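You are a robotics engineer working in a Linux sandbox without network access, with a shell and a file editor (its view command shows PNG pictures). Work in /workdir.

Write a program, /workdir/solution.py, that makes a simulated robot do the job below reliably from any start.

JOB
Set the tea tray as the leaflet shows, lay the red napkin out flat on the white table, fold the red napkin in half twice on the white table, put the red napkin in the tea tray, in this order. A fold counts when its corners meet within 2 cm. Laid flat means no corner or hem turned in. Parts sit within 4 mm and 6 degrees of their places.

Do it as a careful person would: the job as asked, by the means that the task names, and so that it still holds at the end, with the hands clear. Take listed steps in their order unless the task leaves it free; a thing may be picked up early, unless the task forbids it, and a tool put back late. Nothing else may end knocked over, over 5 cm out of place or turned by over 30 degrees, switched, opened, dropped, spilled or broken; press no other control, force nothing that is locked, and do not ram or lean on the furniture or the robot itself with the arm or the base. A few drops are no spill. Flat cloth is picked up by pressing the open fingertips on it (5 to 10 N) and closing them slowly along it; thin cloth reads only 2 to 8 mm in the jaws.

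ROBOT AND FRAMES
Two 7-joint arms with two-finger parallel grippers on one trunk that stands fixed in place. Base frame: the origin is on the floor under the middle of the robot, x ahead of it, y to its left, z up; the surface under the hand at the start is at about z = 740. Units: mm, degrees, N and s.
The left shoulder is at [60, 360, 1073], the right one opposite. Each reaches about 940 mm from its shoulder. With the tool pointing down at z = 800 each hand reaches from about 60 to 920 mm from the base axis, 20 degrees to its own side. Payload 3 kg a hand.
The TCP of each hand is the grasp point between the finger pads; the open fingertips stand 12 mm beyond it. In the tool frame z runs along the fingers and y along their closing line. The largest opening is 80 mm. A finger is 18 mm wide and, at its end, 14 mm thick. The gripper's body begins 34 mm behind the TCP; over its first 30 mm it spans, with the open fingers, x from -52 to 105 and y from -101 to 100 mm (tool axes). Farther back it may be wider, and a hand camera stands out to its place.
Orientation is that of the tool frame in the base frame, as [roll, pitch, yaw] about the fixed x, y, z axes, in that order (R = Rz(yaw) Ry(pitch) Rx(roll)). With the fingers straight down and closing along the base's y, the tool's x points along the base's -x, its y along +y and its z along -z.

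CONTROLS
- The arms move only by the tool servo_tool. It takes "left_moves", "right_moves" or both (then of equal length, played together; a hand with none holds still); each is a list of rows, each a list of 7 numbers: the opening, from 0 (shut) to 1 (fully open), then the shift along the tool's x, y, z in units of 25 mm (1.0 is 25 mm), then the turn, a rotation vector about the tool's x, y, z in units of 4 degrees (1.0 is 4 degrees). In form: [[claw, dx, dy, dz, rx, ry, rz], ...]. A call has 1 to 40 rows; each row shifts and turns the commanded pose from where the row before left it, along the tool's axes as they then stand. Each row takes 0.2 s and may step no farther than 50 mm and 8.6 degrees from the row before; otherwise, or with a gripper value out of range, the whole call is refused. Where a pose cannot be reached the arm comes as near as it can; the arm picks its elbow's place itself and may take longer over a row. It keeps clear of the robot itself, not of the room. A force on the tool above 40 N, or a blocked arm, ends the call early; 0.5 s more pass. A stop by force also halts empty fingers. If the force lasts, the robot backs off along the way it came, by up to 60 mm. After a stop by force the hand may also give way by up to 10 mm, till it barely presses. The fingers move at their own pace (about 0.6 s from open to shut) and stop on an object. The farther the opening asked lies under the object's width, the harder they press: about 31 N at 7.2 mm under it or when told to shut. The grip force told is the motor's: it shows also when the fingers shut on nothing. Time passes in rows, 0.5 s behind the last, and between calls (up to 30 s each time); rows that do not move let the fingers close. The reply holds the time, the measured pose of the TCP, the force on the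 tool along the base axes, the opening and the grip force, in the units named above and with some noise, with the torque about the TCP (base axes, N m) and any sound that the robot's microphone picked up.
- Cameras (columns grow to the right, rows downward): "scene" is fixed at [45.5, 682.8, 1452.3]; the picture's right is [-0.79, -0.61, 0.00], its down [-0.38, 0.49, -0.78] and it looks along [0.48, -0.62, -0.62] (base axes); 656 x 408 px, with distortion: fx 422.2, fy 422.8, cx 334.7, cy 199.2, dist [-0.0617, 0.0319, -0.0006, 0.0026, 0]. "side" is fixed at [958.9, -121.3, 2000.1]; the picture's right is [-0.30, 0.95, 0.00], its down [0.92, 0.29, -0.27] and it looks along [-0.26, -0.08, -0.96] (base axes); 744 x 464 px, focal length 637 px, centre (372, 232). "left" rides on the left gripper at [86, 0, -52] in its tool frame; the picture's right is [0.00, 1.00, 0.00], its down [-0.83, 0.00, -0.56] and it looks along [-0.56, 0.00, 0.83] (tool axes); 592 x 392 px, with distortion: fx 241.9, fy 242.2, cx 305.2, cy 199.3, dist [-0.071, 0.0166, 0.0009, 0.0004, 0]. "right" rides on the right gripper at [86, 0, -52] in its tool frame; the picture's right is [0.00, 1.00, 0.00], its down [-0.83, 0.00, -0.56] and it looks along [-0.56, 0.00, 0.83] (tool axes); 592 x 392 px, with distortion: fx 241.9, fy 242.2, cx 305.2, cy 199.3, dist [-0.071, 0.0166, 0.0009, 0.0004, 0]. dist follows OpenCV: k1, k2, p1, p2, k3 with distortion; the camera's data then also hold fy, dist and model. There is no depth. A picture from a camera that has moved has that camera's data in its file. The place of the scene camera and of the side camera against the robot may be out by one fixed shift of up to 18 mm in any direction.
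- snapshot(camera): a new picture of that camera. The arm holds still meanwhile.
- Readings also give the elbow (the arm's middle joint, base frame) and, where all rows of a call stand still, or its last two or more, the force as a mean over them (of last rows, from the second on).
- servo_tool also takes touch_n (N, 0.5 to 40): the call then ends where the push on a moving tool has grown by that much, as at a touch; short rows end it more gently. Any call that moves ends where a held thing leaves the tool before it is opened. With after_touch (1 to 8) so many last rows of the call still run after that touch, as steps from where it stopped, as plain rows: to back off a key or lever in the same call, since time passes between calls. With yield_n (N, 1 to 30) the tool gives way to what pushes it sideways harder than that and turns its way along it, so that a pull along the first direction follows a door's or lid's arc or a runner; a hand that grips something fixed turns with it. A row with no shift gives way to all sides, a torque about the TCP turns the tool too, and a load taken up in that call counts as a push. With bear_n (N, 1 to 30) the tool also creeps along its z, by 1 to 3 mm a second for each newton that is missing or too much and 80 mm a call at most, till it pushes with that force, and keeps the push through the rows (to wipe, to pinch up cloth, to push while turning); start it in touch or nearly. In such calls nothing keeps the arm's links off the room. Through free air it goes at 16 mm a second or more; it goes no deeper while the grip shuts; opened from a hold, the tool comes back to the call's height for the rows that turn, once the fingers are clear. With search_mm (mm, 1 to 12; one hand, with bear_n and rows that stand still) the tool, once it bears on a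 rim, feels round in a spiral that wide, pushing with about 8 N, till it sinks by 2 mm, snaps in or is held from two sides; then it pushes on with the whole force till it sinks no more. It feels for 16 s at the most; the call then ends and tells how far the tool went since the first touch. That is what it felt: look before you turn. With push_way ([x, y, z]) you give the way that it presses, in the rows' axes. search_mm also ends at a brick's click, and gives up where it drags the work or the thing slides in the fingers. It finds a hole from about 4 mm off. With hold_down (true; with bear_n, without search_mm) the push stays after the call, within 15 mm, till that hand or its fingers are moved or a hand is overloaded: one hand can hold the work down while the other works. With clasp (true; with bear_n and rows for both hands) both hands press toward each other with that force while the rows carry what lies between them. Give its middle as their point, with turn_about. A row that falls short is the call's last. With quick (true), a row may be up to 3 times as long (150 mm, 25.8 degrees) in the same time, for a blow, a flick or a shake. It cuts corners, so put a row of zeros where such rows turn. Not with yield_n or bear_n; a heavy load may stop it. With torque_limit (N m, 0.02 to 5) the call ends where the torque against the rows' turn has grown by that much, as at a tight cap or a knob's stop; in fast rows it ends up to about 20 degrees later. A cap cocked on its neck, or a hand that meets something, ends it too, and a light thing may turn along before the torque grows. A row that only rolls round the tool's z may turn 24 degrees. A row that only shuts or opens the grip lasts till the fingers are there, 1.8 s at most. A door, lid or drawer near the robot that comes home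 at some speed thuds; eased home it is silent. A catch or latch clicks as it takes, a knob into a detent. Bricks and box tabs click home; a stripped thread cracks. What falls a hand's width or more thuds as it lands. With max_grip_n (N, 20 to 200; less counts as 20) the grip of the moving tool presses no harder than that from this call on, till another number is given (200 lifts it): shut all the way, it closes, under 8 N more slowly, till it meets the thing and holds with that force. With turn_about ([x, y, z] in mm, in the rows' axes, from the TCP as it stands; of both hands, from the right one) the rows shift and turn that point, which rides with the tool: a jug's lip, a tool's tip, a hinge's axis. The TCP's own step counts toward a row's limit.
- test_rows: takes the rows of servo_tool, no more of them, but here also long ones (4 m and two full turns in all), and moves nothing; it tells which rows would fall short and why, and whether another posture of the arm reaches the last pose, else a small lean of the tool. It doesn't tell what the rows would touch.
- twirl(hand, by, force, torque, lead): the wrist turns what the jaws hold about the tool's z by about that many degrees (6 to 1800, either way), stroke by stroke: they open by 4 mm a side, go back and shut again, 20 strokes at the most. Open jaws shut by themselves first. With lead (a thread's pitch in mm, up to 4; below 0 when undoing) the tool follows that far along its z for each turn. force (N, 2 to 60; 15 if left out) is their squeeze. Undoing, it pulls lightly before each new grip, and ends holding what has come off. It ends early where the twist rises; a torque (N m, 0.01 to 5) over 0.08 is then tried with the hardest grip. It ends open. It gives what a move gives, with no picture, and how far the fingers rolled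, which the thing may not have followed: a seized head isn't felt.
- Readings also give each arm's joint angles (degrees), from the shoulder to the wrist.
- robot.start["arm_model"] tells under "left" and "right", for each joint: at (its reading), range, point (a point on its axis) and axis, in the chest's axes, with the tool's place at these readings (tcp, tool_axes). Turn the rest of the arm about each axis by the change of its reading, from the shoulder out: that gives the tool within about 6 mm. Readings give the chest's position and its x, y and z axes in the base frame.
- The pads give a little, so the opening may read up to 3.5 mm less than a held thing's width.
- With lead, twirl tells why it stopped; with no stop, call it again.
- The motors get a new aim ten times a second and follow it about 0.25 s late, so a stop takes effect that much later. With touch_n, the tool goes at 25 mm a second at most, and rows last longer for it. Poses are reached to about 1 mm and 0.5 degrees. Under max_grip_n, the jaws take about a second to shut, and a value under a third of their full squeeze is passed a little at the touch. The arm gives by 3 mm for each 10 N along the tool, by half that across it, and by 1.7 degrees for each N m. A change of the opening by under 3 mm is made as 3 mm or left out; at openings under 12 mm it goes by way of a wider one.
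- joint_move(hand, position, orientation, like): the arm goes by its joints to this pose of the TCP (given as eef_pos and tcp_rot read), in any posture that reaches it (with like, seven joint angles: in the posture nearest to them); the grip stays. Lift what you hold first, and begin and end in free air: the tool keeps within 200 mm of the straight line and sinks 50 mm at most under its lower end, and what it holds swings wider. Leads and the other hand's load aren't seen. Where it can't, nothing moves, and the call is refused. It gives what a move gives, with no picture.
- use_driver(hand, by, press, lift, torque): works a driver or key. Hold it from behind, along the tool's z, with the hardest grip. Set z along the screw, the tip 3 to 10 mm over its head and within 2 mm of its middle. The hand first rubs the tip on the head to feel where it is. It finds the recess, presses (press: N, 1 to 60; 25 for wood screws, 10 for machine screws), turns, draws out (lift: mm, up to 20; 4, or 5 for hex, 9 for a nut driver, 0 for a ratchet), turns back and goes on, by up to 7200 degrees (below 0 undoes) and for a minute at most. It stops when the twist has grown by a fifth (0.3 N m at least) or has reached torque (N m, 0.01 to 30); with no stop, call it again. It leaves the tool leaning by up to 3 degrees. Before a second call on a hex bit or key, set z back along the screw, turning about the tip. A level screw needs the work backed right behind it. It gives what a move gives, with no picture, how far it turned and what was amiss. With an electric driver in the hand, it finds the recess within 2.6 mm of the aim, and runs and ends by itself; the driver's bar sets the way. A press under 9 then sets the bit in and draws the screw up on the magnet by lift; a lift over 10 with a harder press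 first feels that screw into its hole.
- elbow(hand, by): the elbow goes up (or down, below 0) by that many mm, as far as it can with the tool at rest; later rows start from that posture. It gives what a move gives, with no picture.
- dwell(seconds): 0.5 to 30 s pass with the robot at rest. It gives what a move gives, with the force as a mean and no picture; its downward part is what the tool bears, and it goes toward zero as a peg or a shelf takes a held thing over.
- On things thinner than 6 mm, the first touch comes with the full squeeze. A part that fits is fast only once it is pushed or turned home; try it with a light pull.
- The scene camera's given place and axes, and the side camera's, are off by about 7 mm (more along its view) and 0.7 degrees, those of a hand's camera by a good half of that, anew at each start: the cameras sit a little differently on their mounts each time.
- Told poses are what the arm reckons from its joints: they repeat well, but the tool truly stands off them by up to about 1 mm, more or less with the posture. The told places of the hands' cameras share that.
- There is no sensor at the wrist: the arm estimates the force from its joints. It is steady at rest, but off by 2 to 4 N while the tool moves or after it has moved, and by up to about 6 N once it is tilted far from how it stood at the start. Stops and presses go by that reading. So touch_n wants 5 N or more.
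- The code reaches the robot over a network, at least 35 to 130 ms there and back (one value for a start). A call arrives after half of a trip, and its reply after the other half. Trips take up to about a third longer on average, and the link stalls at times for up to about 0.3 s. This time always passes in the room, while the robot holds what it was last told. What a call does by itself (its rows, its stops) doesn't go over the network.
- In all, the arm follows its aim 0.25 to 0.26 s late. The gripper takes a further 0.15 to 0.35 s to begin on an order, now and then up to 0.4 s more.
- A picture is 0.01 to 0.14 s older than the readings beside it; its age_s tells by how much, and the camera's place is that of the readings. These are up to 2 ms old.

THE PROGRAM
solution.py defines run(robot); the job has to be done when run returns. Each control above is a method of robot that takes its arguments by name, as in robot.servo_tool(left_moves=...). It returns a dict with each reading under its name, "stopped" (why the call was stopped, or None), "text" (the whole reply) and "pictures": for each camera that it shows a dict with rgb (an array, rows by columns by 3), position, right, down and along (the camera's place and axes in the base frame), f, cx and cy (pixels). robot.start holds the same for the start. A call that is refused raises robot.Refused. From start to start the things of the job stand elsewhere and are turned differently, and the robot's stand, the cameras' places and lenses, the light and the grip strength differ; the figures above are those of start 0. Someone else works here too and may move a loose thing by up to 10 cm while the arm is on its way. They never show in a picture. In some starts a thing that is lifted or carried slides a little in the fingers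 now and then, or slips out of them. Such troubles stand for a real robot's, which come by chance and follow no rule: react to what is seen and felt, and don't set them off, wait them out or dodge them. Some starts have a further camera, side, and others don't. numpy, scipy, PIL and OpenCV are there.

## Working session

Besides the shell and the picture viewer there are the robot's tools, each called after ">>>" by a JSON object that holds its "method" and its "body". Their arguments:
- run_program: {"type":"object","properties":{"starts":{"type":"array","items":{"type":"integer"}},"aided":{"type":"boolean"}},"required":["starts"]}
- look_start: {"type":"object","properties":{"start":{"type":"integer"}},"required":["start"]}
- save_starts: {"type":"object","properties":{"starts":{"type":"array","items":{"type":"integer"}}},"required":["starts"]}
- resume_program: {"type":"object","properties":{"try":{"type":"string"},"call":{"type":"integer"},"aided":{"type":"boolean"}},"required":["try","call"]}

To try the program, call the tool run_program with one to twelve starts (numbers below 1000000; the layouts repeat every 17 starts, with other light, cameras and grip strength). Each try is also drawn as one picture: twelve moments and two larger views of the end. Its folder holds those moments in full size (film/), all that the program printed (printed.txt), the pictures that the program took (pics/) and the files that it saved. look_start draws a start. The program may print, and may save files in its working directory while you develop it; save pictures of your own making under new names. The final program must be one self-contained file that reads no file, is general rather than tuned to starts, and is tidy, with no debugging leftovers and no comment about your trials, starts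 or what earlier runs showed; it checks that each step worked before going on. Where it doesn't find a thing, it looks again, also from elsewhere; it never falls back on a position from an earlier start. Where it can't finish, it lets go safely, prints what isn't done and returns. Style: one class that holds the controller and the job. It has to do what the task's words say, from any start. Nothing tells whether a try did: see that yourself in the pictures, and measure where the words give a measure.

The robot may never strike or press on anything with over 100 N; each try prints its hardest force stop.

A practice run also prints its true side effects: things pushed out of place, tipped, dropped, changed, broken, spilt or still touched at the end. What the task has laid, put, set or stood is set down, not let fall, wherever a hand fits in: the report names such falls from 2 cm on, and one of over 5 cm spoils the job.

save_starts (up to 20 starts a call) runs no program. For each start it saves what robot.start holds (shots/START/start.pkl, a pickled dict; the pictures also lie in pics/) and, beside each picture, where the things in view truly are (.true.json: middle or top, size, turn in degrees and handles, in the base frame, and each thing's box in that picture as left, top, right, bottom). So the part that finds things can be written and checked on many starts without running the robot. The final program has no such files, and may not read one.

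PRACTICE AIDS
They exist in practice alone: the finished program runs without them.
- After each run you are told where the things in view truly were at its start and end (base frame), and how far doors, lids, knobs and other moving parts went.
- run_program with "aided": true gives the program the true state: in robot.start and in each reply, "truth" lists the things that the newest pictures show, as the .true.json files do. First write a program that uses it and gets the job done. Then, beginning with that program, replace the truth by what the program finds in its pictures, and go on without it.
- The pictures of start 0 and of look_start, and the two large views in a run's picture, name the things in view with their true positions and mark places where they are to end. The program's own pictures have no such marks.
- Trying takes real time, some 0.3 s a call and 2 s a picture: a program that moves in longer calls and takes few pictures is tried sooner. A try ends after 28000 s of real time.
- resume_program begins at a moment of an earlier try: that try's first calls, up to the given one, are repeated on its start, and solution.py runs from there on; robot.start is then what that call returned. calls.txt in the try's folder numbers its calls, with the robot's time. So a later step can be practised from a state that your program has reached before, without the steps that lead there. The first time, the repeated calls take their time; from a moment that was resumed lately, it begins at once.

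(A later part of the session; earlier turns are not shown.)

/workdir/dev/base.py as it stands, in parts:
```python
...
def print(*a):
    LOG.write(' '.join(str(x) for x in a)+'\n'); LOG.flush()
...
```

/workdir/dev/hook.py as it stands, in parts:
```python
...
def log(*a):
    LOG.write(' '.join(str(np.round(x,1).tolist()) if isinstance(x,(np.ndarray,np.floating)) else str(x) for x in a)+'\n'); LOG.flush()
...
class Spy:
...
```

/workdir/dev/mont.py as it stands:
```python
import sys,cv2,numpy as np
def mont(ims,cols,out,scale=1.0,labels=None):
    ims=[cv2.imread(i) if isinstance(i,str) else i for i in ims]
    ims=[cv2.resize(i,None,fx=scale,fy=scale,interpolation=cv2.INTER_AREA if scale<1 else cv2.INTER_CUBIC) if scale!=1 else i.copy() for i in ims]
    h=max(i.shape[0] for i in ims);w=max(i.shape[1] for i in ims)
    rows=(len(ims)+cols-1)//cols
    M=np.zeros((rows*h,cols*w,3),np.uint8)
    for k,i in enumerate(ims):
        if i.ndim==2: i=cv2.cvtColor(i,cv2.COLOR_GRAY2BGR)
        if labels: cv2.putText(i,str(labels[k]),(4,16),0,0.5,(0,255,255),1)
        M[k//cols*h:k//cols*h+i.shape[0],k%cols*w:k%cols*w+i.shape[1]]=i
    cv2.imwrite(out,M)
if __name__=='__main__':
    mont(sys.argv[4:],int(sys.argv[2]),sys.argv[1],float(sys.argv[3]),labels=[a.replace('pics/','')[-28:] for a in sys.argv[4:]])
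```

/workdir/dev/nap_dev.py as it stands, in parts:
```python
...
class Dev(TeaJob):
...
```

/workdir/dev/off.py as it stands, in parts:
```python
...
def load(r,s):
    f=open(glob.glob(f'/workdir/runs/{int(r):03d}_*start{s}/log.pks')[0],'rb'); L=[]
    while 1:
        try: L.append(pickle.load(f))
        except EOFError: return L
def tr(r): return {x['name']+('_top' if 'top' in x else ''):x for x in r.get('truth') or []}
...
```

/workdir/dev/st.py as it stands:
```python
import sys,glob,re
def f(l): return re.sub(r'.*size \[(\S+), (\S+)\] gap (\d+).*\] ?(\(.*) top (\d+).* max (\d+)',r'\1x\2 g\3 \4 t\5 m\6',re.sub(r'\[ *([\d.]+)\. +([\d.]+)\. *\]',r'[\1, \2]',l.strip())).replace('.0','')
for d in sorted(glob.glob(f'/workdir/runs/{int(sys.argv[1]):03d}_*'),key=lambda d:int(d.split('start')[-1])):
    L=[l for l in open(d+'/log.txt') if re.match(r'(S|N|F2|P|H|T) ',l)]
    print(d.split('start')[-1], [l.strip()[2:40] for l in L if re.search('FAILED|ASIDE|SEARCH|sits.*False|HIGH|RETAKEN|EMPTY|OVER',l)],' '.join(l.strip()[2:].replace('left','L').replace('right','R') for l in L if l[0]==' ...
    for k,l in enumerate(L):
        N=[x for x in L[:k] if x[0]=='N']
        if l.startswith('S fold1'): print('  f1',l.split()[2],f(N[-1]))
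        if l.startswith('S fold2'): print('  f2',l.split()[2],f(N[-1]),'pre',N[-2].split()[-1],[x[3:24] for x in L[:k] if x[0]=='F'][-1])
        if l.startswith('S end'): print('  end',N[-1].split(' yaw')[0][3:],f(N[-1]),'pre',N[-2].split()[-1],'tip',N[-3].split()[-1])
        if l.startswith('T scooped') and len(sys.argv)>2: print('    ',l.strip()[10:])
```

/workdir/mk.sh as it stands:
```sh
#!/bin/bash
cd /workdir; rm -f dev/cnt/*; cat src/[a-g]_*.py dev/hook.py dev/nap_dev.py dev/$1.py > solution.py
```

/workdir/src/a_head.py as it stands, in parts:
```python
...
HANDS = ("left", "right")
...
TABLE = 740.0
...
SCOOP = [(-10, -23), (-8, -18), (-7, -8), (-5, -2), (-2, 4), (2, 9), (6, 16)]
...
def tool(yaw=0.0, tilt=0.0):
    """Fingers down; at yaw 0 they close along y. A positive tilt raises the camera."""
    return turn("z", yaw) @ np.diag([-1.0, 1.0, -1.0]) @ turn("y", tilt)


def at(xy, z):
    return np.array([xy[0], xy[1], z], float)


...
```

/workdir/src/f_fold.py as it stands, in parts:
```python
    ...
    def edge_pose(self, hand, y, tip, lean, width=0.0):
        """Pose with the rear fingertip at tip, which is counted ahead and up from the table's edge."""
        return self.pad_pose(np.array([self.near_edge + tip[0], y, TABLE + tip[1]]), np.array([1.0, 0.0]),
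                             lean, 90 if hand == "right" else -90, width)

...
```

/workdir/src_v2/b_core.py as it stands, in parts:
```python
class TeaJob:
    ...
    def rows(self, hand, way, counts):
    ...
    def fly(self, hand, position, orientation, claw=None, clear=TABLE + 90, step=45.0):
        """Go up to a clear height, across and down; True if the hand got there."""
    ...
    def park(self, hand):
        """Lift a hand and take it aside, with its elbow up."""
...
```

>>> {"method": "run_program", "body": {"starts": [85,87,88,89,92,93,94,96], "aided": true}}

```text
start 85: the program ran to its end; ended at 634 s after 300 calls; force stops 0; side effects: none; picture: runs/074_start85/film.png
truly, at the start (base frame, mm): tea glass middle [531.0, 30.0, 784.0], turned -82.0 degrees; tea infuser middle [610.0, -426.0, 776.0], turned -148.0 degrees; sugar pot middle [525.0, -297.0, 768.0], turned -134.0 degrees; sugar pot lid middle [522.0, -53.0, 756.0], turned 75.0 degrees; milk jug middle [496.0, -150.0, 774.0], turned 91.0 degrees; red napkin middle [694.0, 279.0, 744.0], its own corners [[735.0, 251.0, 741.0], [798.0, 460.0, 741.0], [662.0, 246.0, 741.0], [583.0, 105.0, 741.0]], 70% lying open; white table top [775.0, -67.0, 740.0], turned 90.0 degrees; tea tray top [725.0, -112.0, 747.0], turned -90.0 degrees; tea tray middle [725.0, -160.0, 750.0], turned -90.0 degrees; pizza box lid flap middle [658.0, 590.0, 741.0], turned to 0.0 degrees (shut 90.0, open 0.0)
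truly, at the end (base frame, mm): tea glass middle [812.0, -289.0, 791.0], turned -81.0 degrees; tea infuser middle [812.0, -288.0, 811.0], turned -148.0 degrees; sugar pot middle [724.0, -288.0, 775.0], turned -132.0 degrees; sugar pot lid middle [724.0, -289.0, 811.0], turned 168.0 degrees; milk jug middle [639.0, -289.0, 781.0], turned 92.0 degrees; red napkin middle [713.0, -91.0, 750.0], its own corners [[637.0, -17.0, 749.0], [638.0, -14.0, 749.0], [643.0, -22.0, 754.0], [641.0, -19.0, 748.0]], 26% lying open; white table top [775.0, -67.0, 740.0], turned 90.0 degrees; tea tray top [725.0, -112.0, 747.0], turned -90.0 degrees; pizza box right lid wing middle [540.0, 709.0, 741.0], turned to 0.0 degrees (shut 90.0, open 0.0); pizza box right back ear middle [531.0, 840.0, 741.0], turned to 0.0 degrees (shut 90.0, open 0.0); pizza box lid flap middle [658.0, 590.0, 741.0], turned to 0.0 degrees (shut 90.0, open 0.0); pizza box lid middle [658.0, 713.0, 741.0], turned to 0.0 degrees (shut 90.0, open 0.0)
truly, parts that move: pizza box lid flap turns from 90 (shut) to 0 (open) degrees: 0 at the start, 0 to 0 on the way, 0 at the end; pizza box right lid wing turns from 90 (shut) to 0 (open) degrees: 0 at the start, 0 to 0 on the way, 0 at the end; pizza box right back ear turns from 90 (shut) to 0 (open) degrees: 0 at the start, 0 to 0 on the way, 0 at the end; pizza box lid turns from 90 (shut) to 0 (open) degrees: 0 at the start, 0 to 0 on the way, 0 at the end; pizza box left lid wing turns from 90 (shut) to 0 (open) degrees: 0 at the start, 0 to 0 on the way, 0 at the end; pizza box back wall turns from 90 (shut) to 0 (open) degrees: -0 at the start, -0 to -0 on the way, -0 at the end

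start 87: the program ran to its end; ended at 588 s after 279 calls; force stops 0; side effects: none; picture: runs/074_start87/film.png
truly, at the start (base frame, mm): tea glass middle [459.0, -109.0, 784.0], turned 72.0 degrees; tea infuser middle [479.0, -538.0, 776.0], turned -97.0 degrees; sugar pot middle [464.0, -427.0, 768.0], turned -91.0 degrees; sugar pot lid middle [456.0, -192.0, 756.0], turned 86.0 degrees; milk jug middle [457.0, -340.0, 774.0], turned -67.0 degrees; red napkin middle [684.0, 133.0, 744.0], its own corners [[712.0, 90.0, 741.0], [843.0, 268.0, 741.0], [643.0, 113.0, 741.0], [520.0, 8.0, 741.0]], 71% lying open; white table top [725.0, -217.0, 740.0], turned 90.0 degrees; tea tray top [675.0, -262.0, 747.0], turned -90.0 degrees; tea tray middle [675.0, -310.0, 750.0], turned -90.0 degrees
truly, at the end (base frame, mm): tea glass middle [762.0, -439.0, 791.0], turned 73.0 degrees; tea infuser middle [763.0, -438.0, 811.0], turned -95.0 degrees; sugar pot middle [675.0, -439.0, 775.0], turned -136.0 degrees; sugar pot lid middle [675.0, -439.0, 811.0], turned 86.0 degrees; milk jug middle [589.0, -439.0, 781.0], turned -67.0 degrees; red napkin middle [664.0, -237.0, 750.0], its own corners [[585.0, -166.0, 749.0], [589.0, -164.0, 749.0], [592.0, -172.0, 756.0], [586.0, -170.0, 748.0]], 27% lying open; white table top [725.0, -217.0, 740.0], turned 90.0 degrees; tea tray top [675.0, -262.0, 747.0], turned -90.0 degrees; pizza box right back ear middle [481.0, 690.0, 741.0], turned to 0.0 degrees (shut 90.0, open 0.0); pizza box right lid wing middle [490.0, 559.0, 741.0], turned to 0.0 degrees (shut 90.0, open 0.0); pizza box back wall middle [608.0, 690.0, 741.0], turned to -0.0 degrees (shut 90.0, open 0.0); pizza box lid middle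 [608.0, 563.0, 741.0], turned to 0.0 degrees (shut 90.0, open 0.0); pizza box lid flap middle [608.0, 440.0, 741.0], turned to 0.0 degrees (shut 90.0, open 0.0); tea tray middle [675.0, -310.0, 750.0], turned -90.0 degrees
truly, parts that move: pizza box right back ear turns from 90 (shut) to 0 (open) degrees: 0 at the start, 0 to 0 on the way, 0 at the end; pizza box right lid wing turns from 90 (shut) to 0 (open) degrees: 0 at the start, 0 to 0 on the way, 0 at the end; pizza box back wall turns from 90 (shut) to 0 (open) degrees: -0 at the start, -0 to -0 on the way, -0 at the end; pizza box lid turns from 90 (shut) to 0 (open) degrees: 0 at the start, 0 to 0 on the way, 0 at the end; pizza box lid flap turns from 90 (shut) to 0 (open) degrees: 0 at the start, 0 to 0 on the way, 0 at the end; pizza box right side turns from 90 (shut) to 0 (open) degrees: 0 at the start, 0 to 0 on the way, 0 at the end; pizza box left lid wing turns from 90 (shut) to 0 (open) degrees: 0 at the start, 0 to 0 on the way, 0 at the end

start 88: the program ran to its end; ended at 810 s after 385 calls; force stops 0; side effects: none; picture: runs/074_start88/film.png
truly, at the start (base frame, mm): tea glass middle [481.0, -27.0, 784.0], turned -146.0 degrees; tea infuser middle [570.0, -508.0, 776.0], turned 27.0 degrees; sugar pot middle [539.0, -332.0, 768.0], turned 103.0 degrees; sugar pot lid middle [539.0, -120.0, 756.0], turned -78.0 degrees; milk jug middle [511.0, -244.0, 774.0], turned 112.0 degrees; red napkin middle [669.0, 195.0, 744.0], its own corners [[701.0, 156.0, 741.0], [819.0, 341.0, 741.0], [630.0, 172.0, 741.0], [514.0, 59.0, 741.0]], 71% lying open; white table top [775.0, -167.0, 740.0], turned 90.0 degrees; tea tray top [725.0, -212.0, 747.0], turned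 -90.0 degrees; tea tray middle [725.0, -260.0, 750.0], turned -90.0 degrees; pizza box lid flap middle [658.0, 490.0, 741.0], turned to 0.0 degrees (shut 90.0, open 0.0)
truly, at the end (base frame, mm): tea glass middle [812.0, -389.0, 791.0], turned -146.0 degrees; tea infuser middle [812.0, -389.0, 811.0], turned 28.0 degrees; sugar pot middle [725.0, -389.0, 775.0], turned 51.0 degrees; sugar pot lid middle [725.0, -389.0, 811.0], turned -19.0 degrees; milk jug middle [638.0, -389.0, 781.0], turned 112.0 degrees; red napkin middle [655.0, 157.0, 742.0], its own corners [[736.0, 230.0, 742.0], [734.0, 231.0, 742.0], [727.0, 232.0, 748.0], [729.0, 224.0, 741.0]], 27% lying open; white table top [775.0, -167.0, 740.0], turned 90.0 degrees; tea tray top [725.0, -212.0, 747.0], turned -90.0 degrees
truly, parts that move: pizza box lid flap turns from 90 (shut) to 0 (open) degrees: 0 at the start, 0 to 0 on the way, 0 at the end; pizza box right lid wing turns from 90 (shut) to 0 (open) degrees: 0 at the start, 0 to 0 on the way, 0 at the end; pizza box lid turns from 90 (shut) to 0 (open) degrees: 0 at the start, 0 to 0 on the way, 0 at the end; pizza box back wall turns from 90 (shut) to 0 (open) degrees: -0 at the start, -0 to -0 on the way, -0 at the end; pizza box left lid wing turns from 90 (shut) to 0 (open) degrees: 0 at the start, 0 to 0 on the way, 0 at the end; pizza box left back ear turns from 90 (shut) to 0 (open) degrees: 0 at the start, 0 to 0 on the way, 0 at the end

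start 89: the program ran to its end; ended at 696 s after 340 calls; force stops 0; side effects: none; picture: runs/074_start89/film.png
truly, at the start (base frame, mm): tea glass middle [372.0, -89.0, 784.0], turned 69.0 degrees; tea infuser middle [379.0, -534.0, 776.0], turned -179.0 degrees; sugar pot middle [490.0, -608.0, 768.0], turned -135.0 degrees; sugar pot lid middle [388.0, -200.0, 756.0], turned 163.0 degrees; milk jug middle [329.0, -315.0, 774.0], turned 27.0 degrees; red napkin middle [588.0, 85.0, 744.0], its own corners [[623.0, 48.0, 741.0], [724.0, 243.0, 741.0], [551.0, 58.0, 741.0], [447.0, -65.0, 741.0]], 70% lying open; white table top [625.0, -217.0, 740.0], turned 90.0 degrees; tea tray top [575.0, -262.0, 747.0], turned -90.0 degrees; tea tray middle [575.0, -310.0, 750.0], turned -90.0 degrees; leaflet middle [846.0, -321.0, 873.0], turned -89.0 degrees
truly, at the end (base frame, mm): tea glass middle [663.0, -437.0, 791.0], turned 69.0 degrees; tea infuser middle [662.0, -437.0, 811.0], turned -179.0 degrees; sugar pot middle [575.0, -439.0, 775.0], turned -136.0 degrees; sugar pot lid middle [574.0, -439.0, 811.0], turned -121.0 degrees; milk jug middle [489.0, -438.0, 781.0], turned 27.0 degrees; red napkin middle [478.0, 91.0, 741.0], its own corners [[489.0, -72.0, 742.0], [514.0, 241.0, 742.0], [608.0, 232.0, 741.0], [567.0, -78.0, 742.0]], 65% lying open; white table top [625.0, -217.0, 740.0], turned 90.0 degrees; tea tray top [575.0, -262.0, 747.0], turned -90.0 degrees; tea tray middle [575.0, -310.0, 750.0], turned -90.0 degrees
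truly, parts that move: pizza box right lid wing turns from 90 (shut) to 0 (open) degrees: 0 at the start, 0 to 0 on the way, 0 at the end; pizza box back wall turns from 90 (shut) to 0 (open) degrees: -0 at the start, -0 to -0 on the way, -0 at the end; pizza box lid turns from 90 (shut) to 0 (open) degrees: 0 at the start, 0 to 0 on the way, 0 at the end; pizza box lid flap turns from 90 (shut) to 0 (open) degrees: 0 at the start, 0 to 0 on the way, 0 at the end; pizza box left back ear turns from 90 (shut) to 0 (open) degrees: 0 at the start, 0 to 0 on the way, 0 at the end; pizza box left lid wing turns from 90 (shut) to 0 (open) degrees: 0 at the start, 0 to 0 on the way, 0 at the end

start 92: the program ran to its end; ended at 670 s after 353 calls; force stops 0; side effects: none; picture: runs/074_start92/film.png
truly, at the start (base frame, mm): tea glass middle [322.0, 116.0, 784.0], turned -125.0 degrees; tea infuser middle [422.0, -413.0, 776.0], turned 170.0 degrees; sugar pot middle [341.0, -216.0, 768.0], turned 89.0 degrees; sugar pot lid middle [290.0, 19.0, 756.0], turned -133.0 degrees; milk jug middle [325.0, -80.0, 774.0], turned 97.0 degrees; red napkin middle [443.0, 328.0, 744.0], its own corners [[479.0, 292.0, 741.0], [579.0, 486.0, 741.0], [406.0, 302.0, 741.0], [301.0, 178.0, 741.0]], 70% lying open; white table top [575.0, -17.0, 740.0], turned 90.0 degrees; tea tray top [525.0, -62.0, 747.0], turned -90.0 degrees; leaflet middle [782.0, -232.0, 873.0], turned -88.0 degrees; tea tray middle [525.0, -110.0, 750.0], turned -90.0 degrees
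truly, at the end (base frame, mm): tea glass middle [612.0, -238.0, 791.0], turned -125.0 degrees; tea infuser middle [613.0, -238.0, 811.0], turned 170.0 degrees; sugar pot middle [526.0, -238.0, 775.0], turned 1.0 degrees; sugar pot lid middle [527.0, -238.0, 811.0], turned -88.0 degrees; milk jug middle [440.0, -240.0, 782.0], turned 100.0 degrees; red napkin middle [508.0, -37.0, 750.0], its own corners [[442.0, 38.0, 748.0], [436.0, 38.0, 748.0], [438.0, 37.0, 756.0], [457.0, 20.0, 747.0]], 26% lying open; white table top [575.0, -17.0, 740.0], turned 90.0 degrees; tea tray top [526.0, -62.0, 747.0], turned -90.0 degrees; pizza box lid flap middle [458.0, 640.0, 741.0], turned to 0.0 degrees (shut 90.0, open 0.0); pizza box right lid wing middle [341.0, 759.0, 741.0], turned to 0.0 degrees (shut 90.0, open 0.0); pizza box lid middle [458.0, 762.0, 741.0], turned to 0.0 degrees (shut 90.0, open 0.0); pizza box left lid wing middle [575.0, 759.0, 741.0], turned to 0.0 degrees (shut 90.0, open 0.0); pizza box back wall middle [458.0, 889.0, 741.0], turned to -0.0 degrees (shut 90.0, open 0.0); pizza box left back ear middle [585.0, 890.0, 741.0], turned to 0.0 degrees (shut 90.0, open 0.0)
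truly, parts that move: pizza box lid flap turns from 90 (shut) to 0 (open) degrees: 0 at the start, 0 to 0 on the way, 0 at the end; pizza box right lid wing turns from 90 (shut) to 0 (open) degrees: 0 at the start, 0 to 0 on the way, 0 at the end; pizza box lid turns from 90 (shut) to 0 (open) degrees: 0 at the start, 0 to 0 on the way, 0 at the end; pizza box left lid wing turns from 90 (shut) to 0 (open) degrees: 0 at the start, 0 to 0 on the way, 0 at the end; pizza box back wall turns from 90 (shut) to 0 (open) degrees: -0 at the start, -0 to -0 on the way, -0 at the end; pizza box right back ear turns from 90 (shut) to 0 (open) degrees: 0 at the start, 0 to 0 on the way, 0 at the end; pizza box left back ear turns from 90 (shut) to 0 (open) degrees: 0 at the start, 0 to 0 on the way, 0 at the end

start 93: the program ran to its end; ended at 576 s after 280 calls; force stops 0; side effects: none; picture: runs/074_start93/film.png
truly, at the start (base frame, mm): tea glass middle [434.0, -35.0, 784.0], turned 114.0 degrees; tea infuser middle [467.0, -451.0, 776.0], turned 146.0 degrees; sugar pot middle [435.0, -319.0, 768.0], turned 94.0 degrees; sugar pot lid middle [401.0, -123.0, 756.0], turned 78.0 degrees; milk jug middle [443.0, -208.0, 774.0], turned -90.0 degrees; red napkin middle [637.0, 171.0, 744.0], its own corners [[671.0, 133.0, 741.0], [777.0, 326.0, 741.0], [600.0, 146.0, 741.0], [492.0, 25.0, 741.0]], 70% lying open; white table top [675.0, -117.0, 740.0], turned 90.0 degrees; tea tray top [625.0, -162.0, 747.0], turned -90.0 degrees; tea tray middle [625.0, -210.0, 750.0], turned -90.0 degrees; leaflet middle [892.0, -188.0, 873.0], turned -89.0 degrees
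truly, at the end (base frame, mm): tea glass middle [712.0, -339.0, 791.0], turned 113.0 degrees; tea infuser middle [712.0, -339.0, 811.0], turned 147.0 degrees; sugar pot middle [625.0, -339.0, 775.0], turned 65.0 degrees; sugar pot lid middle [625.0, -339.0, 811.0], turned 122.0 degrees; milk jug middle [539.0, -339.0, 781.0], turned -90.0 degrees; red napkin middle [612.0, -147.0, 751.0], its own corners [[539.0, -80.0, 748.0], [536.0, -62.0, 748.0], [546.0, -66.0, 760.0], [544.0, -84.0, 748.0]], 27% lying open; white table top [675.0, -117.0, 740.0], turned 90.0 degrees; tea tray top [625.0, -162.0, 747.0], turned -90.0 degrees; pizza box right lid wing middle [440.0, 659.0, 741.0], turned to 0.0 degrees (shut 90.0, open 0.0); pizza box lid middle [558.0, 663.0, 741.0], turned to 0.0 degrees (shut 90.0, open 0.0); pizza box lid flap middle [558.0, 540.0, 741.0], turned to 0.0 degrees (shut 90.0, open 0.0); pizza box back wall middle [558.0, 790.0, 741.0], turned to -0.0 degrees (shut 90.0, open 0.0); pizza box left lid wing middle [675.0, 659.0, 741.0], turned to 0.0 degrees (shut 90.0, open 0.0)
truly, parts that move: pizza box right lid wing turns from 90 (shut) to 0 (open) degrees: 0 at the start, 0 to 0 on the way, 0 at the end; pizza box lid turns from 90 (shut) to 0 (open) degrees: 0 at the start, 0 to 0 on the way, 0 at the end; pizza box lid flap turns from 90 (shut) to 0 (open) degrees: 0 at the start, 0 to 0 on the way, 0 at the end; pizza box back wall turns from 90 (shut) to 0 (open) degrees: -0 at the start, -0 to -0 on the way, -0 at the end; pizza box left lid wing turns from 90 (shut) to 0 (open) degrees: 0 at the start, 0 to 0 on the way, 0 at the end

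start 94: the program ran to its end; ended at 559 s after 270 calls; force stops 0; side effects: none; picture: runs/074_start94/film.png
truly, at the start (base frame, mm): tea glass middle [511.0, -114.0, 784.0], turned -93.0 degrees; tea infuser middle [504.0, -400.0, 776.0], turned 177.0 degrees; sugar pot middle [654.0, -578.0, 768.0], turned -51.0 degrees; sugar pot lid middle [539.0, -194.0, 756.0], turned 80.0 degrees; milk jug middle [540.0, -300.0, 774.0], turned 167.0 degrees; red napkin middle [666.0, 147.0, 744.0], its own corners [[705.0, 116.0, 741.0], [780.0, 322.0, 741.0], [633.0, 117.0, 741.0], [545.0, -21.0, 741.0]], 70% lying open; white table top [775.0, -217.0, 740.0], turned 90.0 degrees; tea tray top [725.0, -262.0, 747.0], turned -90.0 degrees; tea tray middle [725.0, -310.0, 750.0], turned -90.0 degrees
truly, at the end (base frame, mm): tea glass middle [813.0, -439.0, 791.0], turned -93.0 degrees; tea infuser middle [812.0, -439.0, 811.0], turned 178.0 degrees; sugar pot middle [726.0, -439.0, 775.0], turned -51.0 degrees; sugar pot lid middle [725.0, -439.0, 811.0], turned 141.0 degrees; milk jug middle [639.0, -438.0, 781.0], turned 167.0 degrees; red napkin middle [711.0, -247.0, 750.0], its own corners [[637.0, -168.0, 749.0], [640.0, -167.0, 749.0], [645.0, -181.0, 762.0], [640.0, -172.0, 748.0]], 27% lying open; white table top [775.0, -217.0, 740.0], turned 90.0 degrees; tea tray top [725.0, -262.0, 747.0], turned -90.0 degrees; pizza box right lid wing middle [540.0, 559.0, 741.0], turned to 0.0 degrees (shut 90.0, open 0.0); pizza box back wall middle [658.0, 690.0, 741.0], turned to -0.0 degrees (shut 90.0, open 0.0); pizza box lid middle [658.0, 563.0, 741.0], turned to 0.0 degrees (shut 90.0, open 0.0)
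truly, parts that move: pizza box right lid wing turns from 90 (shut) to 0 (open) degrees: 0 at the start, 0 to 0 on the way, 0 at the end; pizza box back wall turns from 90 (shut) to 0 (open) degrees: -0 at the start, -0 to -0 on the way, -0 at the end; pizza box lid turns from 90 (shut) to 0 (open) degrees: 0 at the start, 0 to 0 on the way, 0 at the end; pizza box lid flap turns from 90 (shut) to 0 (open) degrees: 0 at the start, 0 to 0 on the way, 0 at the end; pizza box left lid wing turns from 90 (shut) to 0 (open) degrees: 0 at the start, 0 to 0 on the way, 0 at the end; pizza box right back ear turns from 90 (shut) to 0 (open) degrees: 0 at the start, 0 to 0 on the way, 0 at the end

start 96: the program ran to its end; ended at 636 s after 290 calls; force stops 0; side effects: none; picture: runs/074_start96/film.png
truly, at the start (base frame, mm): tea glass middle [480.0, 72.0, 784.0], turned 149.0 degrees; tea infuser middle [481.0, -365.0, 776.0], turned 76.0 degrees; sugar pot middle [462.0, -239.0, 768.0], turned 86.0 degrees; sugar pot lid middle [483.0, -22.0, 756.0], turned 60.0 degrees; milk jug middle [468.0, -133.0, 774.0], turned -178.0 degrees; red napkin middle [623.0, 288.0, 744.0], its own corners [[662.0, 258.0, 741.0], [736.0, 464.0, 741.0], [589.0, 257.0, 741.0], [503.0, 120.0, 741.0]], 71% lying open; white table top [725.0, -67.0, 740.0], turned 90.0 degrees; tea tray top [675.0, -112.0, 747.0], turned -90.0 degrees; tea tray middle [675.0, -160.0, 750.0], turned -90.0 degrees; pizza box lid flap middle [608.0, 590.0, 741.0], turned to 0.0 degrees (shut 90.0, open 0.0); leaflet middle [934.0, -174.0, 873.0], turned -87.0 degrees
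truly, at the end (base frame, mm): tea glass middle [762.0, -289.0, 791.0], turned 149.0 degrees; tea infuser middle [762.0, -289.0, 811.0], turned 77.0 degrees; sugar pot middle [674.0, -290.0, 775.0], turned 56.0 degrees; sugar pot lid middle [673.0, -290.0, 811.0], turned 150.0 degrees; milk jug middle [589.0, -290.0, 781.0], turned -178.0 degrees; red napkin middle [662.0, -94.0, 750.0], its own corners [[603.0, -11.0, 748.0], [589.0, -11.0, 754.0], [595.0, -15.0, 756.0], [609.0, -21.0, 748.0]], 27% lying open; white table top [725.0, -67.0, 740.0], turned 90.0 degrees; tea tray top [675.0, -112.0, 747.0], turned -90.0 degrees; pizza box right lid wing middle [491.0, 709.0, 741.0], turned to 0.0 degrees (shut 90.0, open 0.0); pizza box lid flap middle [608.0, 590.0, 741.0], turned to 0.0 degrees (shut 90.0, open 0.0); pizza box lid middle [608.0, 712.0, 741.0], turned to 0.0 degrees (shut 90.0, open 0.0)
truly, parts that move: pizza box lid flap turns from 90 (shut) to 0 (open) degrees: 0 at the start, 0 to 0 on the way, 0 at the end; pizza box right lid wing turns from 90 (shut) to 0 (open) degrees: 0 at the start, 0 to 0 on the way, 0 at the end; pizza box lid turns from 90 (shut) to 0 (open) degrees: 0 at the start, 0 to 0 on the way, 0 at the end; pizza box back wall turns from 90 (shut) to 0 (open) degrees: -0 at the start, -0 to -0 on the way, -0 at the end; pizza box left lid wing turns from 90 (shut) to 0 (open) degrees: 0 at the start, 0 to 0 on the way, 0 at the end
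```

```bash
cd /workdir; python3 dev/st.py 74 | cut -c1-230; cat > dev/f3.py <<'E'
from off import *
import re
for R_ in sys.argv[1:]:
  for d in sorted(glob.glob(f'/workdir/runs/{int(R_):03d}_*')):
    r,s=d.split('/')[-1].split('_')[0],d.split('start')[-1]
    t=open(d+'/log.txt').read(); f=re.findall(r'^F2 drawn (\S+) depth (\S+) n \d+ goal \[(\S+),',t,re.M); V_=re.findall(r'^V (.*)',t,re.M) or '-'*9
    L=load(r,s); ids=[i for i,x in enumerate(L) if x[1].startswith('second_fold')]
    for i,g,v in zip(ids,f,V_):
        C=[np.array(tr(L[k][2])['red napkin']['own_corners']) for k in(i-2,i-1,i,i+1)]
        far=[(c[0,0]+c[3,0])/2 for c in C]; h=L[i][0]
        def loc(k,c):
            st=L[k][3]; Rm=Rotation.from_euler('xyz',st[h+'_tcp_rot'],degrees=True).as_matrix(); l=(c[1:3]-st[h+'_eef_pos'])@Rm
            return (12-l[:,2]).round()
        e=tr(L[3][2])['tea tray']['centre'][0]-274
        print(s,v,h[0],L[i][3][h+'_opening'],'over',(e-C[0][1:3,0]).round(),'c2-c1',(C[0][2]-C[0][1])[1].round(),'drawn',g[0],'far',np.array(far[1:])-far[0],'hem',loc(i-1,C[1]),loc(i,C[2]),*(('land',(C[3][1:3,0]-float(g[2])).round(),'c0-c1 %d'%(C[3][0,0]-C[3][1,0])) if C[3][1,0]>e+100 else ()))
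E
cd dev; python3 f3.py 74; grep -h "^R " ../runs/074_start92/log.txt | head -5
```

```text
85 ['HIGH sugar pot lid 5.3', 'HIGH sugar pot lid 5.7', 'HIGH sugar pot lid 6.8', 'HIGH sugar pot lid 7.2', 'HIGH sugar pot lid 5.8', 'HIGH sugar pot lid 6.0', 'sits sugar pot lid True high 6.0 RETAK'] L 2.0 R 2.0 L 2.8 L 2.2 L 2.
  f1 173 163x320 g10 (-25,-313,2) (0,0,2) (-5,6,1) (-29,-307,1) t755 m320
  f2 265 164x168 g11 (-7,-3,2) (0,0,2) (-6,-7,8) (-10,-8,1) t765 m13 pre 13 drawn 4.5 depth 25.8 
  end [-4. 66.] 166x168 g6 (-1,-3,9) (0,0,9) (5,-8,14) (3,-5,8) t772 m11 pre 11 tip 13
87 [] L 2.1 R 2.1 R 2.3 R 2.3 R 2.3 R 2.3 R 3.2
  f1 158 160x320 g9 (-19,-310,2) (0,0,2) (-5,9,1) (-23,-305,1) t754 m319
  f2 246 168x161 g8 (-4,2,2) (0,0,2) (-7,-7,12) (-9,-1,1) t758 m14 pre 16 drawn 7.5 depth 28.6 
  end [-2. 71.] 170x168 g8 (-4,-2,9) (0,0,9) (3,-8,16) (-3,-6,8) t765 m12 pre 16 tip 17
88 ['HIGH sugar pot 25.4', 'ASIDE sugar pot', 'HIGH sugar pot 19.2', 'FAILED the napkin does not lie flat'] L 1.9 R 1.9 L 2.2
  f1 173 159x322 g9 (-1,-314,2) (0,0,2) (-7,7,1) (-8,-308,1) t755 m321
  f2 205 163x165 g10 (1,-1,2) (0,0,2) (-7,-3,7) (-6,-7,1) t757 m10 pre 10 drawn 10.5 depth 26.9
89 ['ASIDE milk jug', 'FAILED the napkin does not lie flat'] L 2.1 R 2.1
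  f1 170 159x323 g10 (-8,-312,2) (0,0,2) (-6,8,1) (-14,-305,1) t755 m320
92 ['CARRY FAILED sugar pot', 'SEARCH sugar pot', 'HIGH milk jug 7.0', 'HIGH milk jug 7.9', 'HIGH milk jug 6.0', 'HIGH milk jug 6.0', 'HIGH milk jug 6.1', 'HIGH milk jug 6.0', 'sits milk jug True high 6.0 RETAKEN of'] L 2.2 R 2.0 
  f1 202 160x320 g10 (-12,-312,1) (0,0,2) (-5,10,1) (-17,-303,1) t755 m322
  f2 314 166x166 g11 (-3,-6,1) (0,0,2) (-3,-8,14) (-11,-11,1) t768 m16 pre 27 drawn 10.5 depth 32.5
  end [-12.  72.] 166x168 g8 (6,0,8) (0,0,8) (2,-1,16) (21,-18,7) t763 m28 pre 28 tip 18
93 [] L 2.0 R 2.2 R 2.2 R 13.0 R 2.5 R 2.5 R 3.0
  f1 159 161x325 g10 (-14,-312,2) (0,0,2) (-5,11,1) (-19,-304,1) t755 m323
  f2 247 174x164 g12 (-17,-2,2) (0,0,1) (-3,-10,19) (-24,-8,1) t762 m28 pre 28 drawn 15.0 depth 36.4
  end [-8. 67.] 170x172 g8 (3,-18,8) (0,0,8) (10,-4,20) (8,-22,8) t769 m23 pre 24 tip 27
94 [] L 2.1 R 2.1 L 2.3 L 2.3 L 2.3 L 2.3 R 3.2
  f1 149 162x321 g10 (-17,-311,2) (0,0,2) (-5,7,1) (-23,-307,1) t755 m318
  f2 235 167x161 g7 (-7,1,2) (0,0,2) (-13,-3,12) (-10,-4,1) t767 m17 pre 17 drawn 6.0 depth 25.3 
  end [-7. 60.] 166x165 g7 (-3,-1,9) (0,0,9) (5,-14,22) (0,-5,8) t764 m20 pre 25 tip 18
96 [] L 2.0 R 2.0 L 2.2 L 12.2 L 2.5 L 2.3 R 3.0
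  f1 169 159x321 g9 (-12,-312,1) (0,0,2) (-5,10,1) (-17,-304,1) t755 m322
  f2 255 168x170 g13 (0,-14,1) (0,0,9) (-1,-7,12) (-7,-19,1) t760 m22 pre 22 drawn 20.0 depth 40.5
  end [-9. 67.] 168x173 g9 (14,0,8) (0,0,14) (6,-4,16) (20,-10,8) t766 m23 pre 23 tip 21
85 B l 2.8 over [14. 16.] c2-c1 -4.0 drawn 6.0 far [  0.  -10.5 -10.5] hem [19. 20.] [21. 13.]
85 C l 2.2 over [17. 19.] c2-c1 -7.0 drawn 6.0 far [  0. -10. -10.] hem [15. 11.] [17.  9.]
85 D l 2.2 over [20. 19.] c2-c1 -6.0 drawn 4.5 far [ 0.  -8.5 -8.5] hem [14.  9.] [16.  8.]
85 B l 2.2 over [20. 18.] c2-c1 -7.0 drawn 4.5 far [ 0. -9. -9.] hem [17. 14.] [15. 12.] land [34. 28.] c0-c1 -7
87 D r 2.3 over [11. 16.] c2-c1 -5.0 drawn 3.2 far [ 0. -4. -5.] hem [4. 8.] [8. 3.]
87 B r 2.3 over [16. 19.] c2-c1 -7.0 drawn 7.5 far [ 0.  -8.5 -8.5] hem [8. 7.] [ 2. -2.]
87 C r 2.3 over [11. 10.] c2-c1 -35.0 drawn 9.0 far [  0. -11. -11.] hem [-0.  0.] [9. 2.]
87 D r 2.3 over [17. 19.] c2-c1 -9.0 drawn 7.5 far [-0.5 -8.5 -7.5] hem [7. 7.] [ 0. -4.] land [34. 27.] c0-c1 -4
88 - l 2.2 over [13. 17.] c2-c1 -6.0 drawn 10.5 far [ 0.  -6.  -5.5] hem [13.  6.] [13. 11.] land [33. 26.] c0-c1 1
92 C r 2.5 over [12. 18.] c2-c1 -5.0 drawn 15.1 far [ -4. -15. -15.] hem [13. -1.] [15.  6.]
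92 D r 2.5 over [16. 20.] c2-c1 -9.0 drawn 12.2 far [ -8.5 -13.5 -16. ] hem [  1. -11.] [  9. -11.]
92 B r 2.5 over [17. 19.] c2-c1 -12.0 drawn 13.5 far [ -3.  -13.  -13.5] hem [ -1. -14.] [  6. -14.]
92 C r 2.5 over [19. 16.] c2-c1 -13.0 drawn 10.5 far [ -1.5 -10.5 -10.5] hem [ -4. -16.] [  9. -15.] land [34. 25.] c0-c1 -3
93 C r 2.2 over [13. 19.] c2-c1 -5.0 drawn 12.0 far [  0. -10. -10.] hem [10.  4.] [7. 2.]
93 D r 13.0 over [10. 10.] c2-c1 -37.0 drawn 7.5 far [ 0. -7. -7.] hem [-1. -1.] [8. 6.]
93 B r 2.5 over [11. 11.] c2-c1 -38.0 drawn 16.5 far [ -5. -14. -14.] hem [ 0. -2.] [15.  2.]
93 C r 2.5 over [18. 20.] c2-c1 -10.0 drawn 15.0 far [ -5. -15. -15.] hem [ 3. -9.] [ 11. -10.] land [47. 43.] c0-c1 -17
94 D l 2.3 over [11. 16.] c2-c1 -5.0 drawn 4.5 far [-1. -9. -9.] hem [4. 9.] [ 5. 13.]
94 B l 2.3 over [17. 22.] c2-c1 -7.0 drawn 3.0 far [  0. -10. -10.] hem [ 7. 10.] [7. 3.]
94 C l 2.3 over [ 9. 15.] c2-c1 -37.0 drawn 6.0 far [  0. -11. -11.] hem [-5. -6.] [ 3. -5.]
94 D l 2.3 over [11. 12.] c2-c1 -36.0 drawn 6.0 far [-0.5 -9.  -6.5] hem [-6. -8.] [ 1. -7.] land [36. 23.] c0-c1 -7
96 B l 2.2 over [12. 18.] c2-c1 -4.0 drawn 16.5 far [ 0.5 -8.  -8. ] hem [14. 19.] [13.  6.]
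96 C l 12.2 over [ 9. 14.] c2-c1 -36.0 drawn 12.0 far [ 0. -5. -5.] hem [1. 0.] [27. 24.]
96 D l 2.5 over [19. 20.] c2-c1 -11.0 drawn 18.2 far [ -5.  -12.5 -13. ] hem [ -2. -11.] [  3. -16.]
96 B l 2.3 over [14. 12.] c2-c1 -21.0 drawn 20.0 far [ -2.  -12.5 -12. ] hem [ -2. -16.] [-10. -17.] land [36. 35.] c0-c1 0
R right hand would fall short: row 4, 5, 6 (row 4: the arm would meet the robot's body; short by 3.0 mm and 4.0 degrees; another posture of the arm reaches the last pose)
R right hand would fall short: row 5, 6 (row 5: the arm would meet the robot's body; short by 8.0 mm and 2.0 degrees; another posture of the arm reaches the last pose)
R right hand would fall short: row 5, 6 (row 5: the arm would meet the robot's body; short by 8.0 mm and 2.0 degrees; another posture of the arm reaches the last pose)
R right hand would fall short: row 4, 5, 6 (row 4: the arm would meet the robot's body; short by 4.0 mm and 4.0 degrees; another posture of the arm reaches the last pose)
R right hand would fall short: row 5, 6 (row 5: the arm would meet the robot's body; short by 7.0 mm and 2.0 degrees; another posture of the arm reaches the last pose)
```

```bash
cd /workdir; for r in 073_start70 074_start85; do awk '/P hover sugar pot lid/,/P sits sugar pot lid/' runs/$r/log.txt | grep -v "fly\|hover/" | cut -c1-170 | grep -v ease_in/put_in.*n=[4-7] | head -30; done; awk '/P hover milk jug/,/P sits milk jug/' runs/074_start92/log.txt | cut -c1-190 | tail -32
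```

```text
P hover sugar pot lid [455.5, -192.1, 740.0] err [-0.5, -0.1, 0.0] (0, 0) clear 22
  #55 [105] take/take right n=3 [455.7, -192.6, 791.1] [-179.8, 0.2, -180.0] F [-0.4, 0.8, 0.9] open 46.1 
  #56 [107] take/take right n=8 [455.8, -191.5, 766.3] [179.8, -0.1, -180.0] F [-1.7, -0.4, -0.1] open 46.1 
  #57 [109] take/take right n=2 [455.6, -191.6, 766.9] [179.8, -0.1, -180.0] F [0.0, 1.5, 1.2] open 16.2 
  #58 [110] carry/carry right n=4 [455.5, -192.0, 803.4] [179.8, -0.1, -180.0] F [0.0, 1.9, -2.9] open 16.0 
  #59 [114] carry/carry right n=16 [654.1, -343.8, 804.1] [-179.8, 0.1, -179.9] F [0.3, 1.8, -0.5] open 16.0 
  #60 snap right 17 put_in/set_part/set_tray
  #61 [117] put_in/set_part right n=12 [673.3, -439.0, 844.2] [-179.9, 0.1, -179.9] F [-0.1, 0.6, -0.6] open 16.0 
  #62 [119] lower/lower right n=9 [673.9, -438.8, 826.9] [-179.9, 0.2, -179.8] F [2.0, 0.6, 1.0] open 16.0 STOP stopped in row 7 (right hand): the force on the tool chang
P HIGH sugar pot lid 4.9
  #64 [122] lower/lower right n=6 [674.9, -439.0, 827.3] [-179.9, 0.1, -179.9] F [0.7, 1.6, -0.7] open 16.0 STOP stopped in row 3 (right hand): the force on the tool chan
P HIGH sugar pot lid 5.3
  #66 [125] lower/lower right n=6 [671.8, -439.3, 827.5] [-179.9, 0.2, -179.9] F [0.0, 1.4, 0.2] open 16.0 STOP stopped in row 4 (right hand): the force on the tool chang
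P HIGH sugar pot lid 5.5
  #68 [128] lower/lower right n=6 [672.7, -436.2, 826.7] [-179.9, 0.1, -179.9] F [0.9, 0.4, 0.0] open 16.0 STOP stopped in row 3 (right hand): the force on the tool chang
P HIGH sugar pot lid 4.7
  #70 [131] lower/lower right n=6 [673.1, -442.0, 828.4] [-179.8, 0.1, -179.8] F [0.0, 1.4, 0.8] open 16.0 STOP stopped in row 3 (right hand): the force on the tool chang
P HIGH sugar pot lid 6.4
  #72 [134] lower/lower right n=6 [673.9, -439.6, 828.5] [-179.9, 0.1, -179.9] F [0.8, 0.3, -0.4] open 16.0 STOP stopped in row 4 (right hand): the force on the tool chan
P HIGH sugar pot lid 6.5
  #73 [137] release/set_part right n=10 [673.2, -439.4, 899.7] [-179.9, 0.1, -179.9] F [0.8, 0.8, -0.1] open 40.0 
  #74 snap right 18 settle/settle/set_part/set_tray
  #75 [139] take/take right n=3 [673.0, -439.2, 848.3] [-179.9, -0.1, -179.9] F [-0.1, 0.1, 0.4] open 40.0 
  #76 [141] take/take right n=8 [673.1, -439.3, 821.6] [-179.9, -0.1, -179.9] F [-0.3, 0.7, 0.0] open 40.0 
  #77 [143] take/take right n=2 [673.1, -439.3, 822.0] [-179.9, -0.1, -179.9] F [0.0, 0.3, 0.8] open 16.2 
  #78 [144] ease_in/settle right n=6 [672.7, -439.2, 832.0] [-179.9, -0.1, -179.9] F [0.1, 0.5, -2.6] open 16.2 
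  #79 [146] lower/lower right n=6 [673.0, -439.5, 822.0] [-179.9, -0.1, -179.9] F [0.6, 0.2, 0.1] open 16.2 STOP stopped in row 5 (right hand): the force on the tool chan
  #80 [149] release/settle right n=10 [672.9, -439.2, 899.6] [-179.9, -0.1, -179.9] F [0.0, 0.9, -1.5] open 40.2 
  #81 snap right 19 settle/settle/set_part/set_tray
P sits sugar pot lid True high 6.5 RETAKEN off [-1.1, -0.3] true [-1.0, 0.0, -1.0] 0
P hover sugar pot lid [522.0, -54.6, 740.0] err [0.0, -1.6, 0.0] (-90, 0) clear 18
  #55 [106] take/take right n=3 [521.7, -54.9, 791.7] [180.0, -0.1, 90.0] F [0.1, 1.1, 0.0] open 46.5 
  #56 [108] take/take right n=8 [522.6, -55.3, 765.7] [179.9, 0.3, 90.0] F [0.2, -0.6, -0.1] open 46.5 
  #57 [110] take/take right n=2 [522.9, -54.7, 767.1] [179.9, 0.3, 90.0] F [0.4, -0.6, 2.7] open 16.2 
  #58 [112] carry/carry right n=4 [522.1, -54.7, 802.3] [179.9, 0.3, 90.0] F [0.8, 0.1, -0.4] open 16.2 
  #59 [117] carry/carry right n=21 [704.9, -193.9, 803.0] [180.0, 0.0, 179.8] F [-0.6, 0.0, -0.3] open 16.2 
  #60 snap right 17 put_in/set_part/set_tray
  #61 [120] put_in/set_part right n=12 [725.0, -288.3, 844.2] [-180.0, 0.0, -179.7] F [1.9, 0.4, 0.7] open 16.0 
  #62 [122] lower/lower right n=9 [725.1, -288.9, 827.3] [-180.0, 0.0, -179.7] F [1.3, -0.9, 1.1] open 16.0 STOP stopped in row 7 (right hand): the force on the tool chan
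P HIGH sugar pot lid 5.3
  #64 [125] lower/lower right n=6 [726.2, -288.5, 827.7] [-180.0, -0.1, -179.7] F [0.0, 0.9, 0.6] open 16.0 STOP stopped in row 3 (right hand): the force on the tool chan
P HIGH sugar pot lid 5.7
  #66 [128] lower/lower right n=6 [722.2, -288.4, 828.8] [-180.0, 0.0, -179.7] F [1.9, 0.5, 0.5] open 16.0 STOP stopped in row 4 (right hand): the force on the tool chang
P HIGH sugar pot lid 6.8
  #68 [131] lower/lower right n=6 [724.4, -285.9, 829.2] [-180.0, -0.1, -179.6] F [-0.4, 0.1, 0.5] open 16.0 STOP stopped in row 3 (right hand): the force on the tool cha
P HIGH sugar pot lid 7.2
  #70 [134] lower/lower right n=6 [724.6, -291.0, 827.8] [-180.0, 0.1, -179.7] F [1.0, -0.5, 1.1] open 16.0 STOP stopped in row 4 (right hand): the force on the tool chan
P HIGH sugar pot lid 5.8
  #72 [137] lower/lower right n=6 [724.7, -288.3, 828.0] [-180.0, 0.0, -179.7] F [1.6, -0.6, 2.4] open 16.0 STOP stopped in row 4 (right hand): the force on the tool chan
P HIGH sugar pot lid 6.0
  #73 [140] release/set_part right n=10 [723.9, -288.9, 899.9] [180.0, 0.0, -179.6] F [0.4, -0.7, 0.3] open 40.0 
  #74 snap right 18 settle/settle/set_part/set_tray
  #75 [142] take/take right n=3 [724.8, -288.1, 847.4] [-179.9, -0.2, 179.9] F [-0.2, -0.7, 0.1] open 40.0 
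  #76 [144] take/take right n=8 [725.0, -287.9, 822.5] [-179.9, -0.2, -179.6] F [0.0, -0.1, 2.3] open 40.0 
  #77 [146] take/take right n=2 [724.9, -288.0, 822.7] [179.9, 0.3, -179.6] F [0.0, 0.0, 2.2] open 16.2 
  #78 [148] ease_in/settle right n=6 [723.6, -288.2, 832.4] [179.9, 0.3, -179.6] F [1.5, -0.5, -0.2] open 16.2 
  #79 [149] lower/lower right n=6 [724.2, -288.7, 822.6] [179.8, 0.3, -179.6] F [0.9, 0.3, 2.3] open 16.2 STOP stopped in row 5 (right hand): the force on the tool change
  #80 [152] release/settle right n=10 [723.6, -289.0, 899.9] [179.8, 0.3, -179.6] F [1.0, -0.3, 0.3] open 40.3 
  #81 snap right 19 settle/settle/set_part/set_tray
P sits sugar pot lid True high 6.0 RETAKEN off [-1.2, 0.2] true [-1.0, 0.0, -1.0] 0
  #89 [169] take/take right n=2 [349.7, -25.5, 793.7] [179.9, 0.0, 180.0] F [0.0, 0.4, 1.8] open 47.0 
  #90 [171] carry/carry right n=4 [350.1, -25.5, 831.6] [-180.0, 0.0, 180.0] F [0.1, 0.2, -2.1] open 47.0 
  #91 [173] carry/carry right n=10 [418.8, -145.0, 832.1] [-180.0, 0.0, 180.0] F [-1.5, 0.8, 1.1] open 48.2 
  #92 snap right 27 put_in/set_part/set_tray
  #93 [176] put_in/set_part right n=10 [439.9, -240.7, 831.7] [179.9, 0.0, -179.3] F [-0.9, 0.8, -0.3] open 48.0 
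  #94 [179] lower/lower right n=11 [438.9, -239.7, 808.0] [179.9, 0.0, -179.3] F [-0.7, 0.1, 2.6] open 48.0 STOP stopped in row 8 (right hand): the force on the tool changed by as much as wa
P HIGH milk jug 7.0
  #95 [180] ease_in/put_in right n=4 [442.7, -240.1, 812.7] [179.9, -0.2, -179.3] F [-3.2, -0.7, 0.7] open 48.0 
  #96 [181] lower/lower right n=6 [442.5, -240.0, 808.9] [179.9, 0.0, -179.3] F [0.2, 0.6, -0.5] open 47.8 STOP stopped in row 3 (right hand): the force on the tool changed by as much as was
P HIGH milk jug 7.9
  #97 [183] ease_in/put_in right n=5 [437.3, -240.4, 811.9] [179.9, 0.0, -179.3] F [-0.3, -0.6, 0.9] open 47.8 
  #98 [184] lower/lower right n=6 [437.7, -240.6, 807.0] [179.9, 0.0, -179.3] F [-0.1, -1.8, 2.2] open 47.5 STOP stopped in row 3 (right hand): the force on the tool changed by as much as wa
P HIGH milk jug 6.0
  #99 [185] ease_in/put_in right n=4 [438.9, -237.4, 812.2] [179.9, 0.0, -179.3] F [-0.5, -1.7, 0.0] open 47.5 
  #100 [187] lower/lower right n=6 [439.5, -237.9, 807.0] [179.9, 0.0, -179.4] F [-0.9, -0.5, 1.6] open 47.5 STOP stopped in row 3 (right hand): the force on the tool changed by as much as w
P HIGH milk jug 6.0
  #101 [188] ease_in/put_in right n=4 [439.2, -242.2, 812.2] [179.9, 0.0, -179.3] F [-0.2, 0.4, -1.6] open 47.5 
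  #102 [189] lower/lower right n=6 [439.4, -241.5, 807.1] [179.9, 0.0, -179.3] F [-0.5, -0.1, 1.4] open 47.5 STOP stopped in row 3 (right hand): the force on the tool changed by as much as w
P HIGH milk jug 6.1
  #103 [191] ease_in/put_in right n=4 [439.2, -240.6, 811.8] [179.9, 0.0, -179.3] F [0.0, -0.1, -1.4] open 47.5 
  #104 [192] lower/lower right n=6 [439.7, -240.7, 807.0] [179.9, 0.1, -179.4] F [-1.0, -1.0, 0.4] open 47.5 STOP stopped in row 3 (right hand): the force on the tool changed by as much as w
P HIGH milk jug 6.0
  #105 [195] release/set_part right n=10 [439.3, -240.2, 899.6] [179.9, 0.0, -179.4] F [0.9, -0.5, -0.8] open 70.5 
  #106 snap right 28 settle/settle/set_part/set_tray
  #107 [196] take/take right n=3 [438.1, -240.8, 836.9] [180.0, 0.0, -179.3] F [0.4, 0.6, 1.3] open 70.5 
  #108 [199] take/take right n=10 [437.0, -240.8, 800.1] [179.9, 0.0, -179.8] F [0.6, 0.1, 2.8] open 70.5 
  #109 [201] take/take right n=2 [437.0, -240.8, 800.1] [179.9, 0.0, -179.8] F [0.4, 0.0, 2.8] open 46.8 
  #110 [203] ease_in/settle right n=6 [439.5, -240.6, 812.2] [179.9, 0.0, -179.8] F [-0.2, -0.2, -0.3] open 46.8 
  #111 [204] lower/lower right n=6 [439.2, -240.5, 800.6] [179.9, 0.0, -179.8] F [-0.1, -0.5, 2.2] open 46.8 STOP stopped in row 5 (right hand): the force on the tool changed by as much as w
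  #112 [207] release/settle right n=10 [438.7, -240.7, 900.5] [179.9, 0.0, -179.8] F [0.5, 0.3, -0.4] open 70.8 
  #113 snap right 29 settle/settle/set_part/set_tray
P sits milk jug True high 6.0 RETAKEN off [0.3, -0.1] true [0.5, -1.0, 0.0] 1
```

```bash
cd /workdir; cat > dev/e42.py <<'E'
import re
def run(robot):
    s=Dev(Spy(robot)); s.near_edge=251.
    def probe(hand,y,yawoff=0):
        out=[]
        for lean in(-32,-29,-26):
            way=[s.edge_pose(hand,y,(-32,45),-12,79),s.edge_pose(hand, y, (-32, -2), -12, 79), s.edge_pose(hand, y, (-29, 0.6 * lean - 4), lean + 5, 79),*[s.edge_pose(hand, y, tip, lean, 79) for tip in SCOOP[:-1]],s.edge_pose(hand,y,SCOOP[-1],lean,0),s.edge_pose(hand,y,(-3,16),-20,0)]
            t=robot.test_rows(**{hand + "_moves": s.rows(hand, way, [2] * len(way))})['text']
            out.append('ok' if 'every row is in reach' in t else re.sub(r'.*fall short: ','',t.replace('\n',' '))[:75].replace("the arm would meet the robot's ",''))
        log('Q',hand,y,s.state[hand+'_elbow'],out)
    for hand in HANDS:
        s.park('left'); s.park('right')
        for y in (175,230,300,380) if hand=='left' else (120,175,230,300):
            s.fly(hand,at([420,y],TABLE+335),tool(0,10),1.0)
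            s.fly(hand,*s.edge_pose(hand,y,(-32,150),-12,79),clear=TABLE+200); probe(hand,y)
            if y==175:
                for by in(80,-160):
                    try: s.state=s.robot.elbow(hand=hand,by=by); probe(hand,y)
                    except robot.Refused as e: log('Q refused',e)
                s.park(hand)
E
./mk.sh e42; echo ok
```

```text
ok
```

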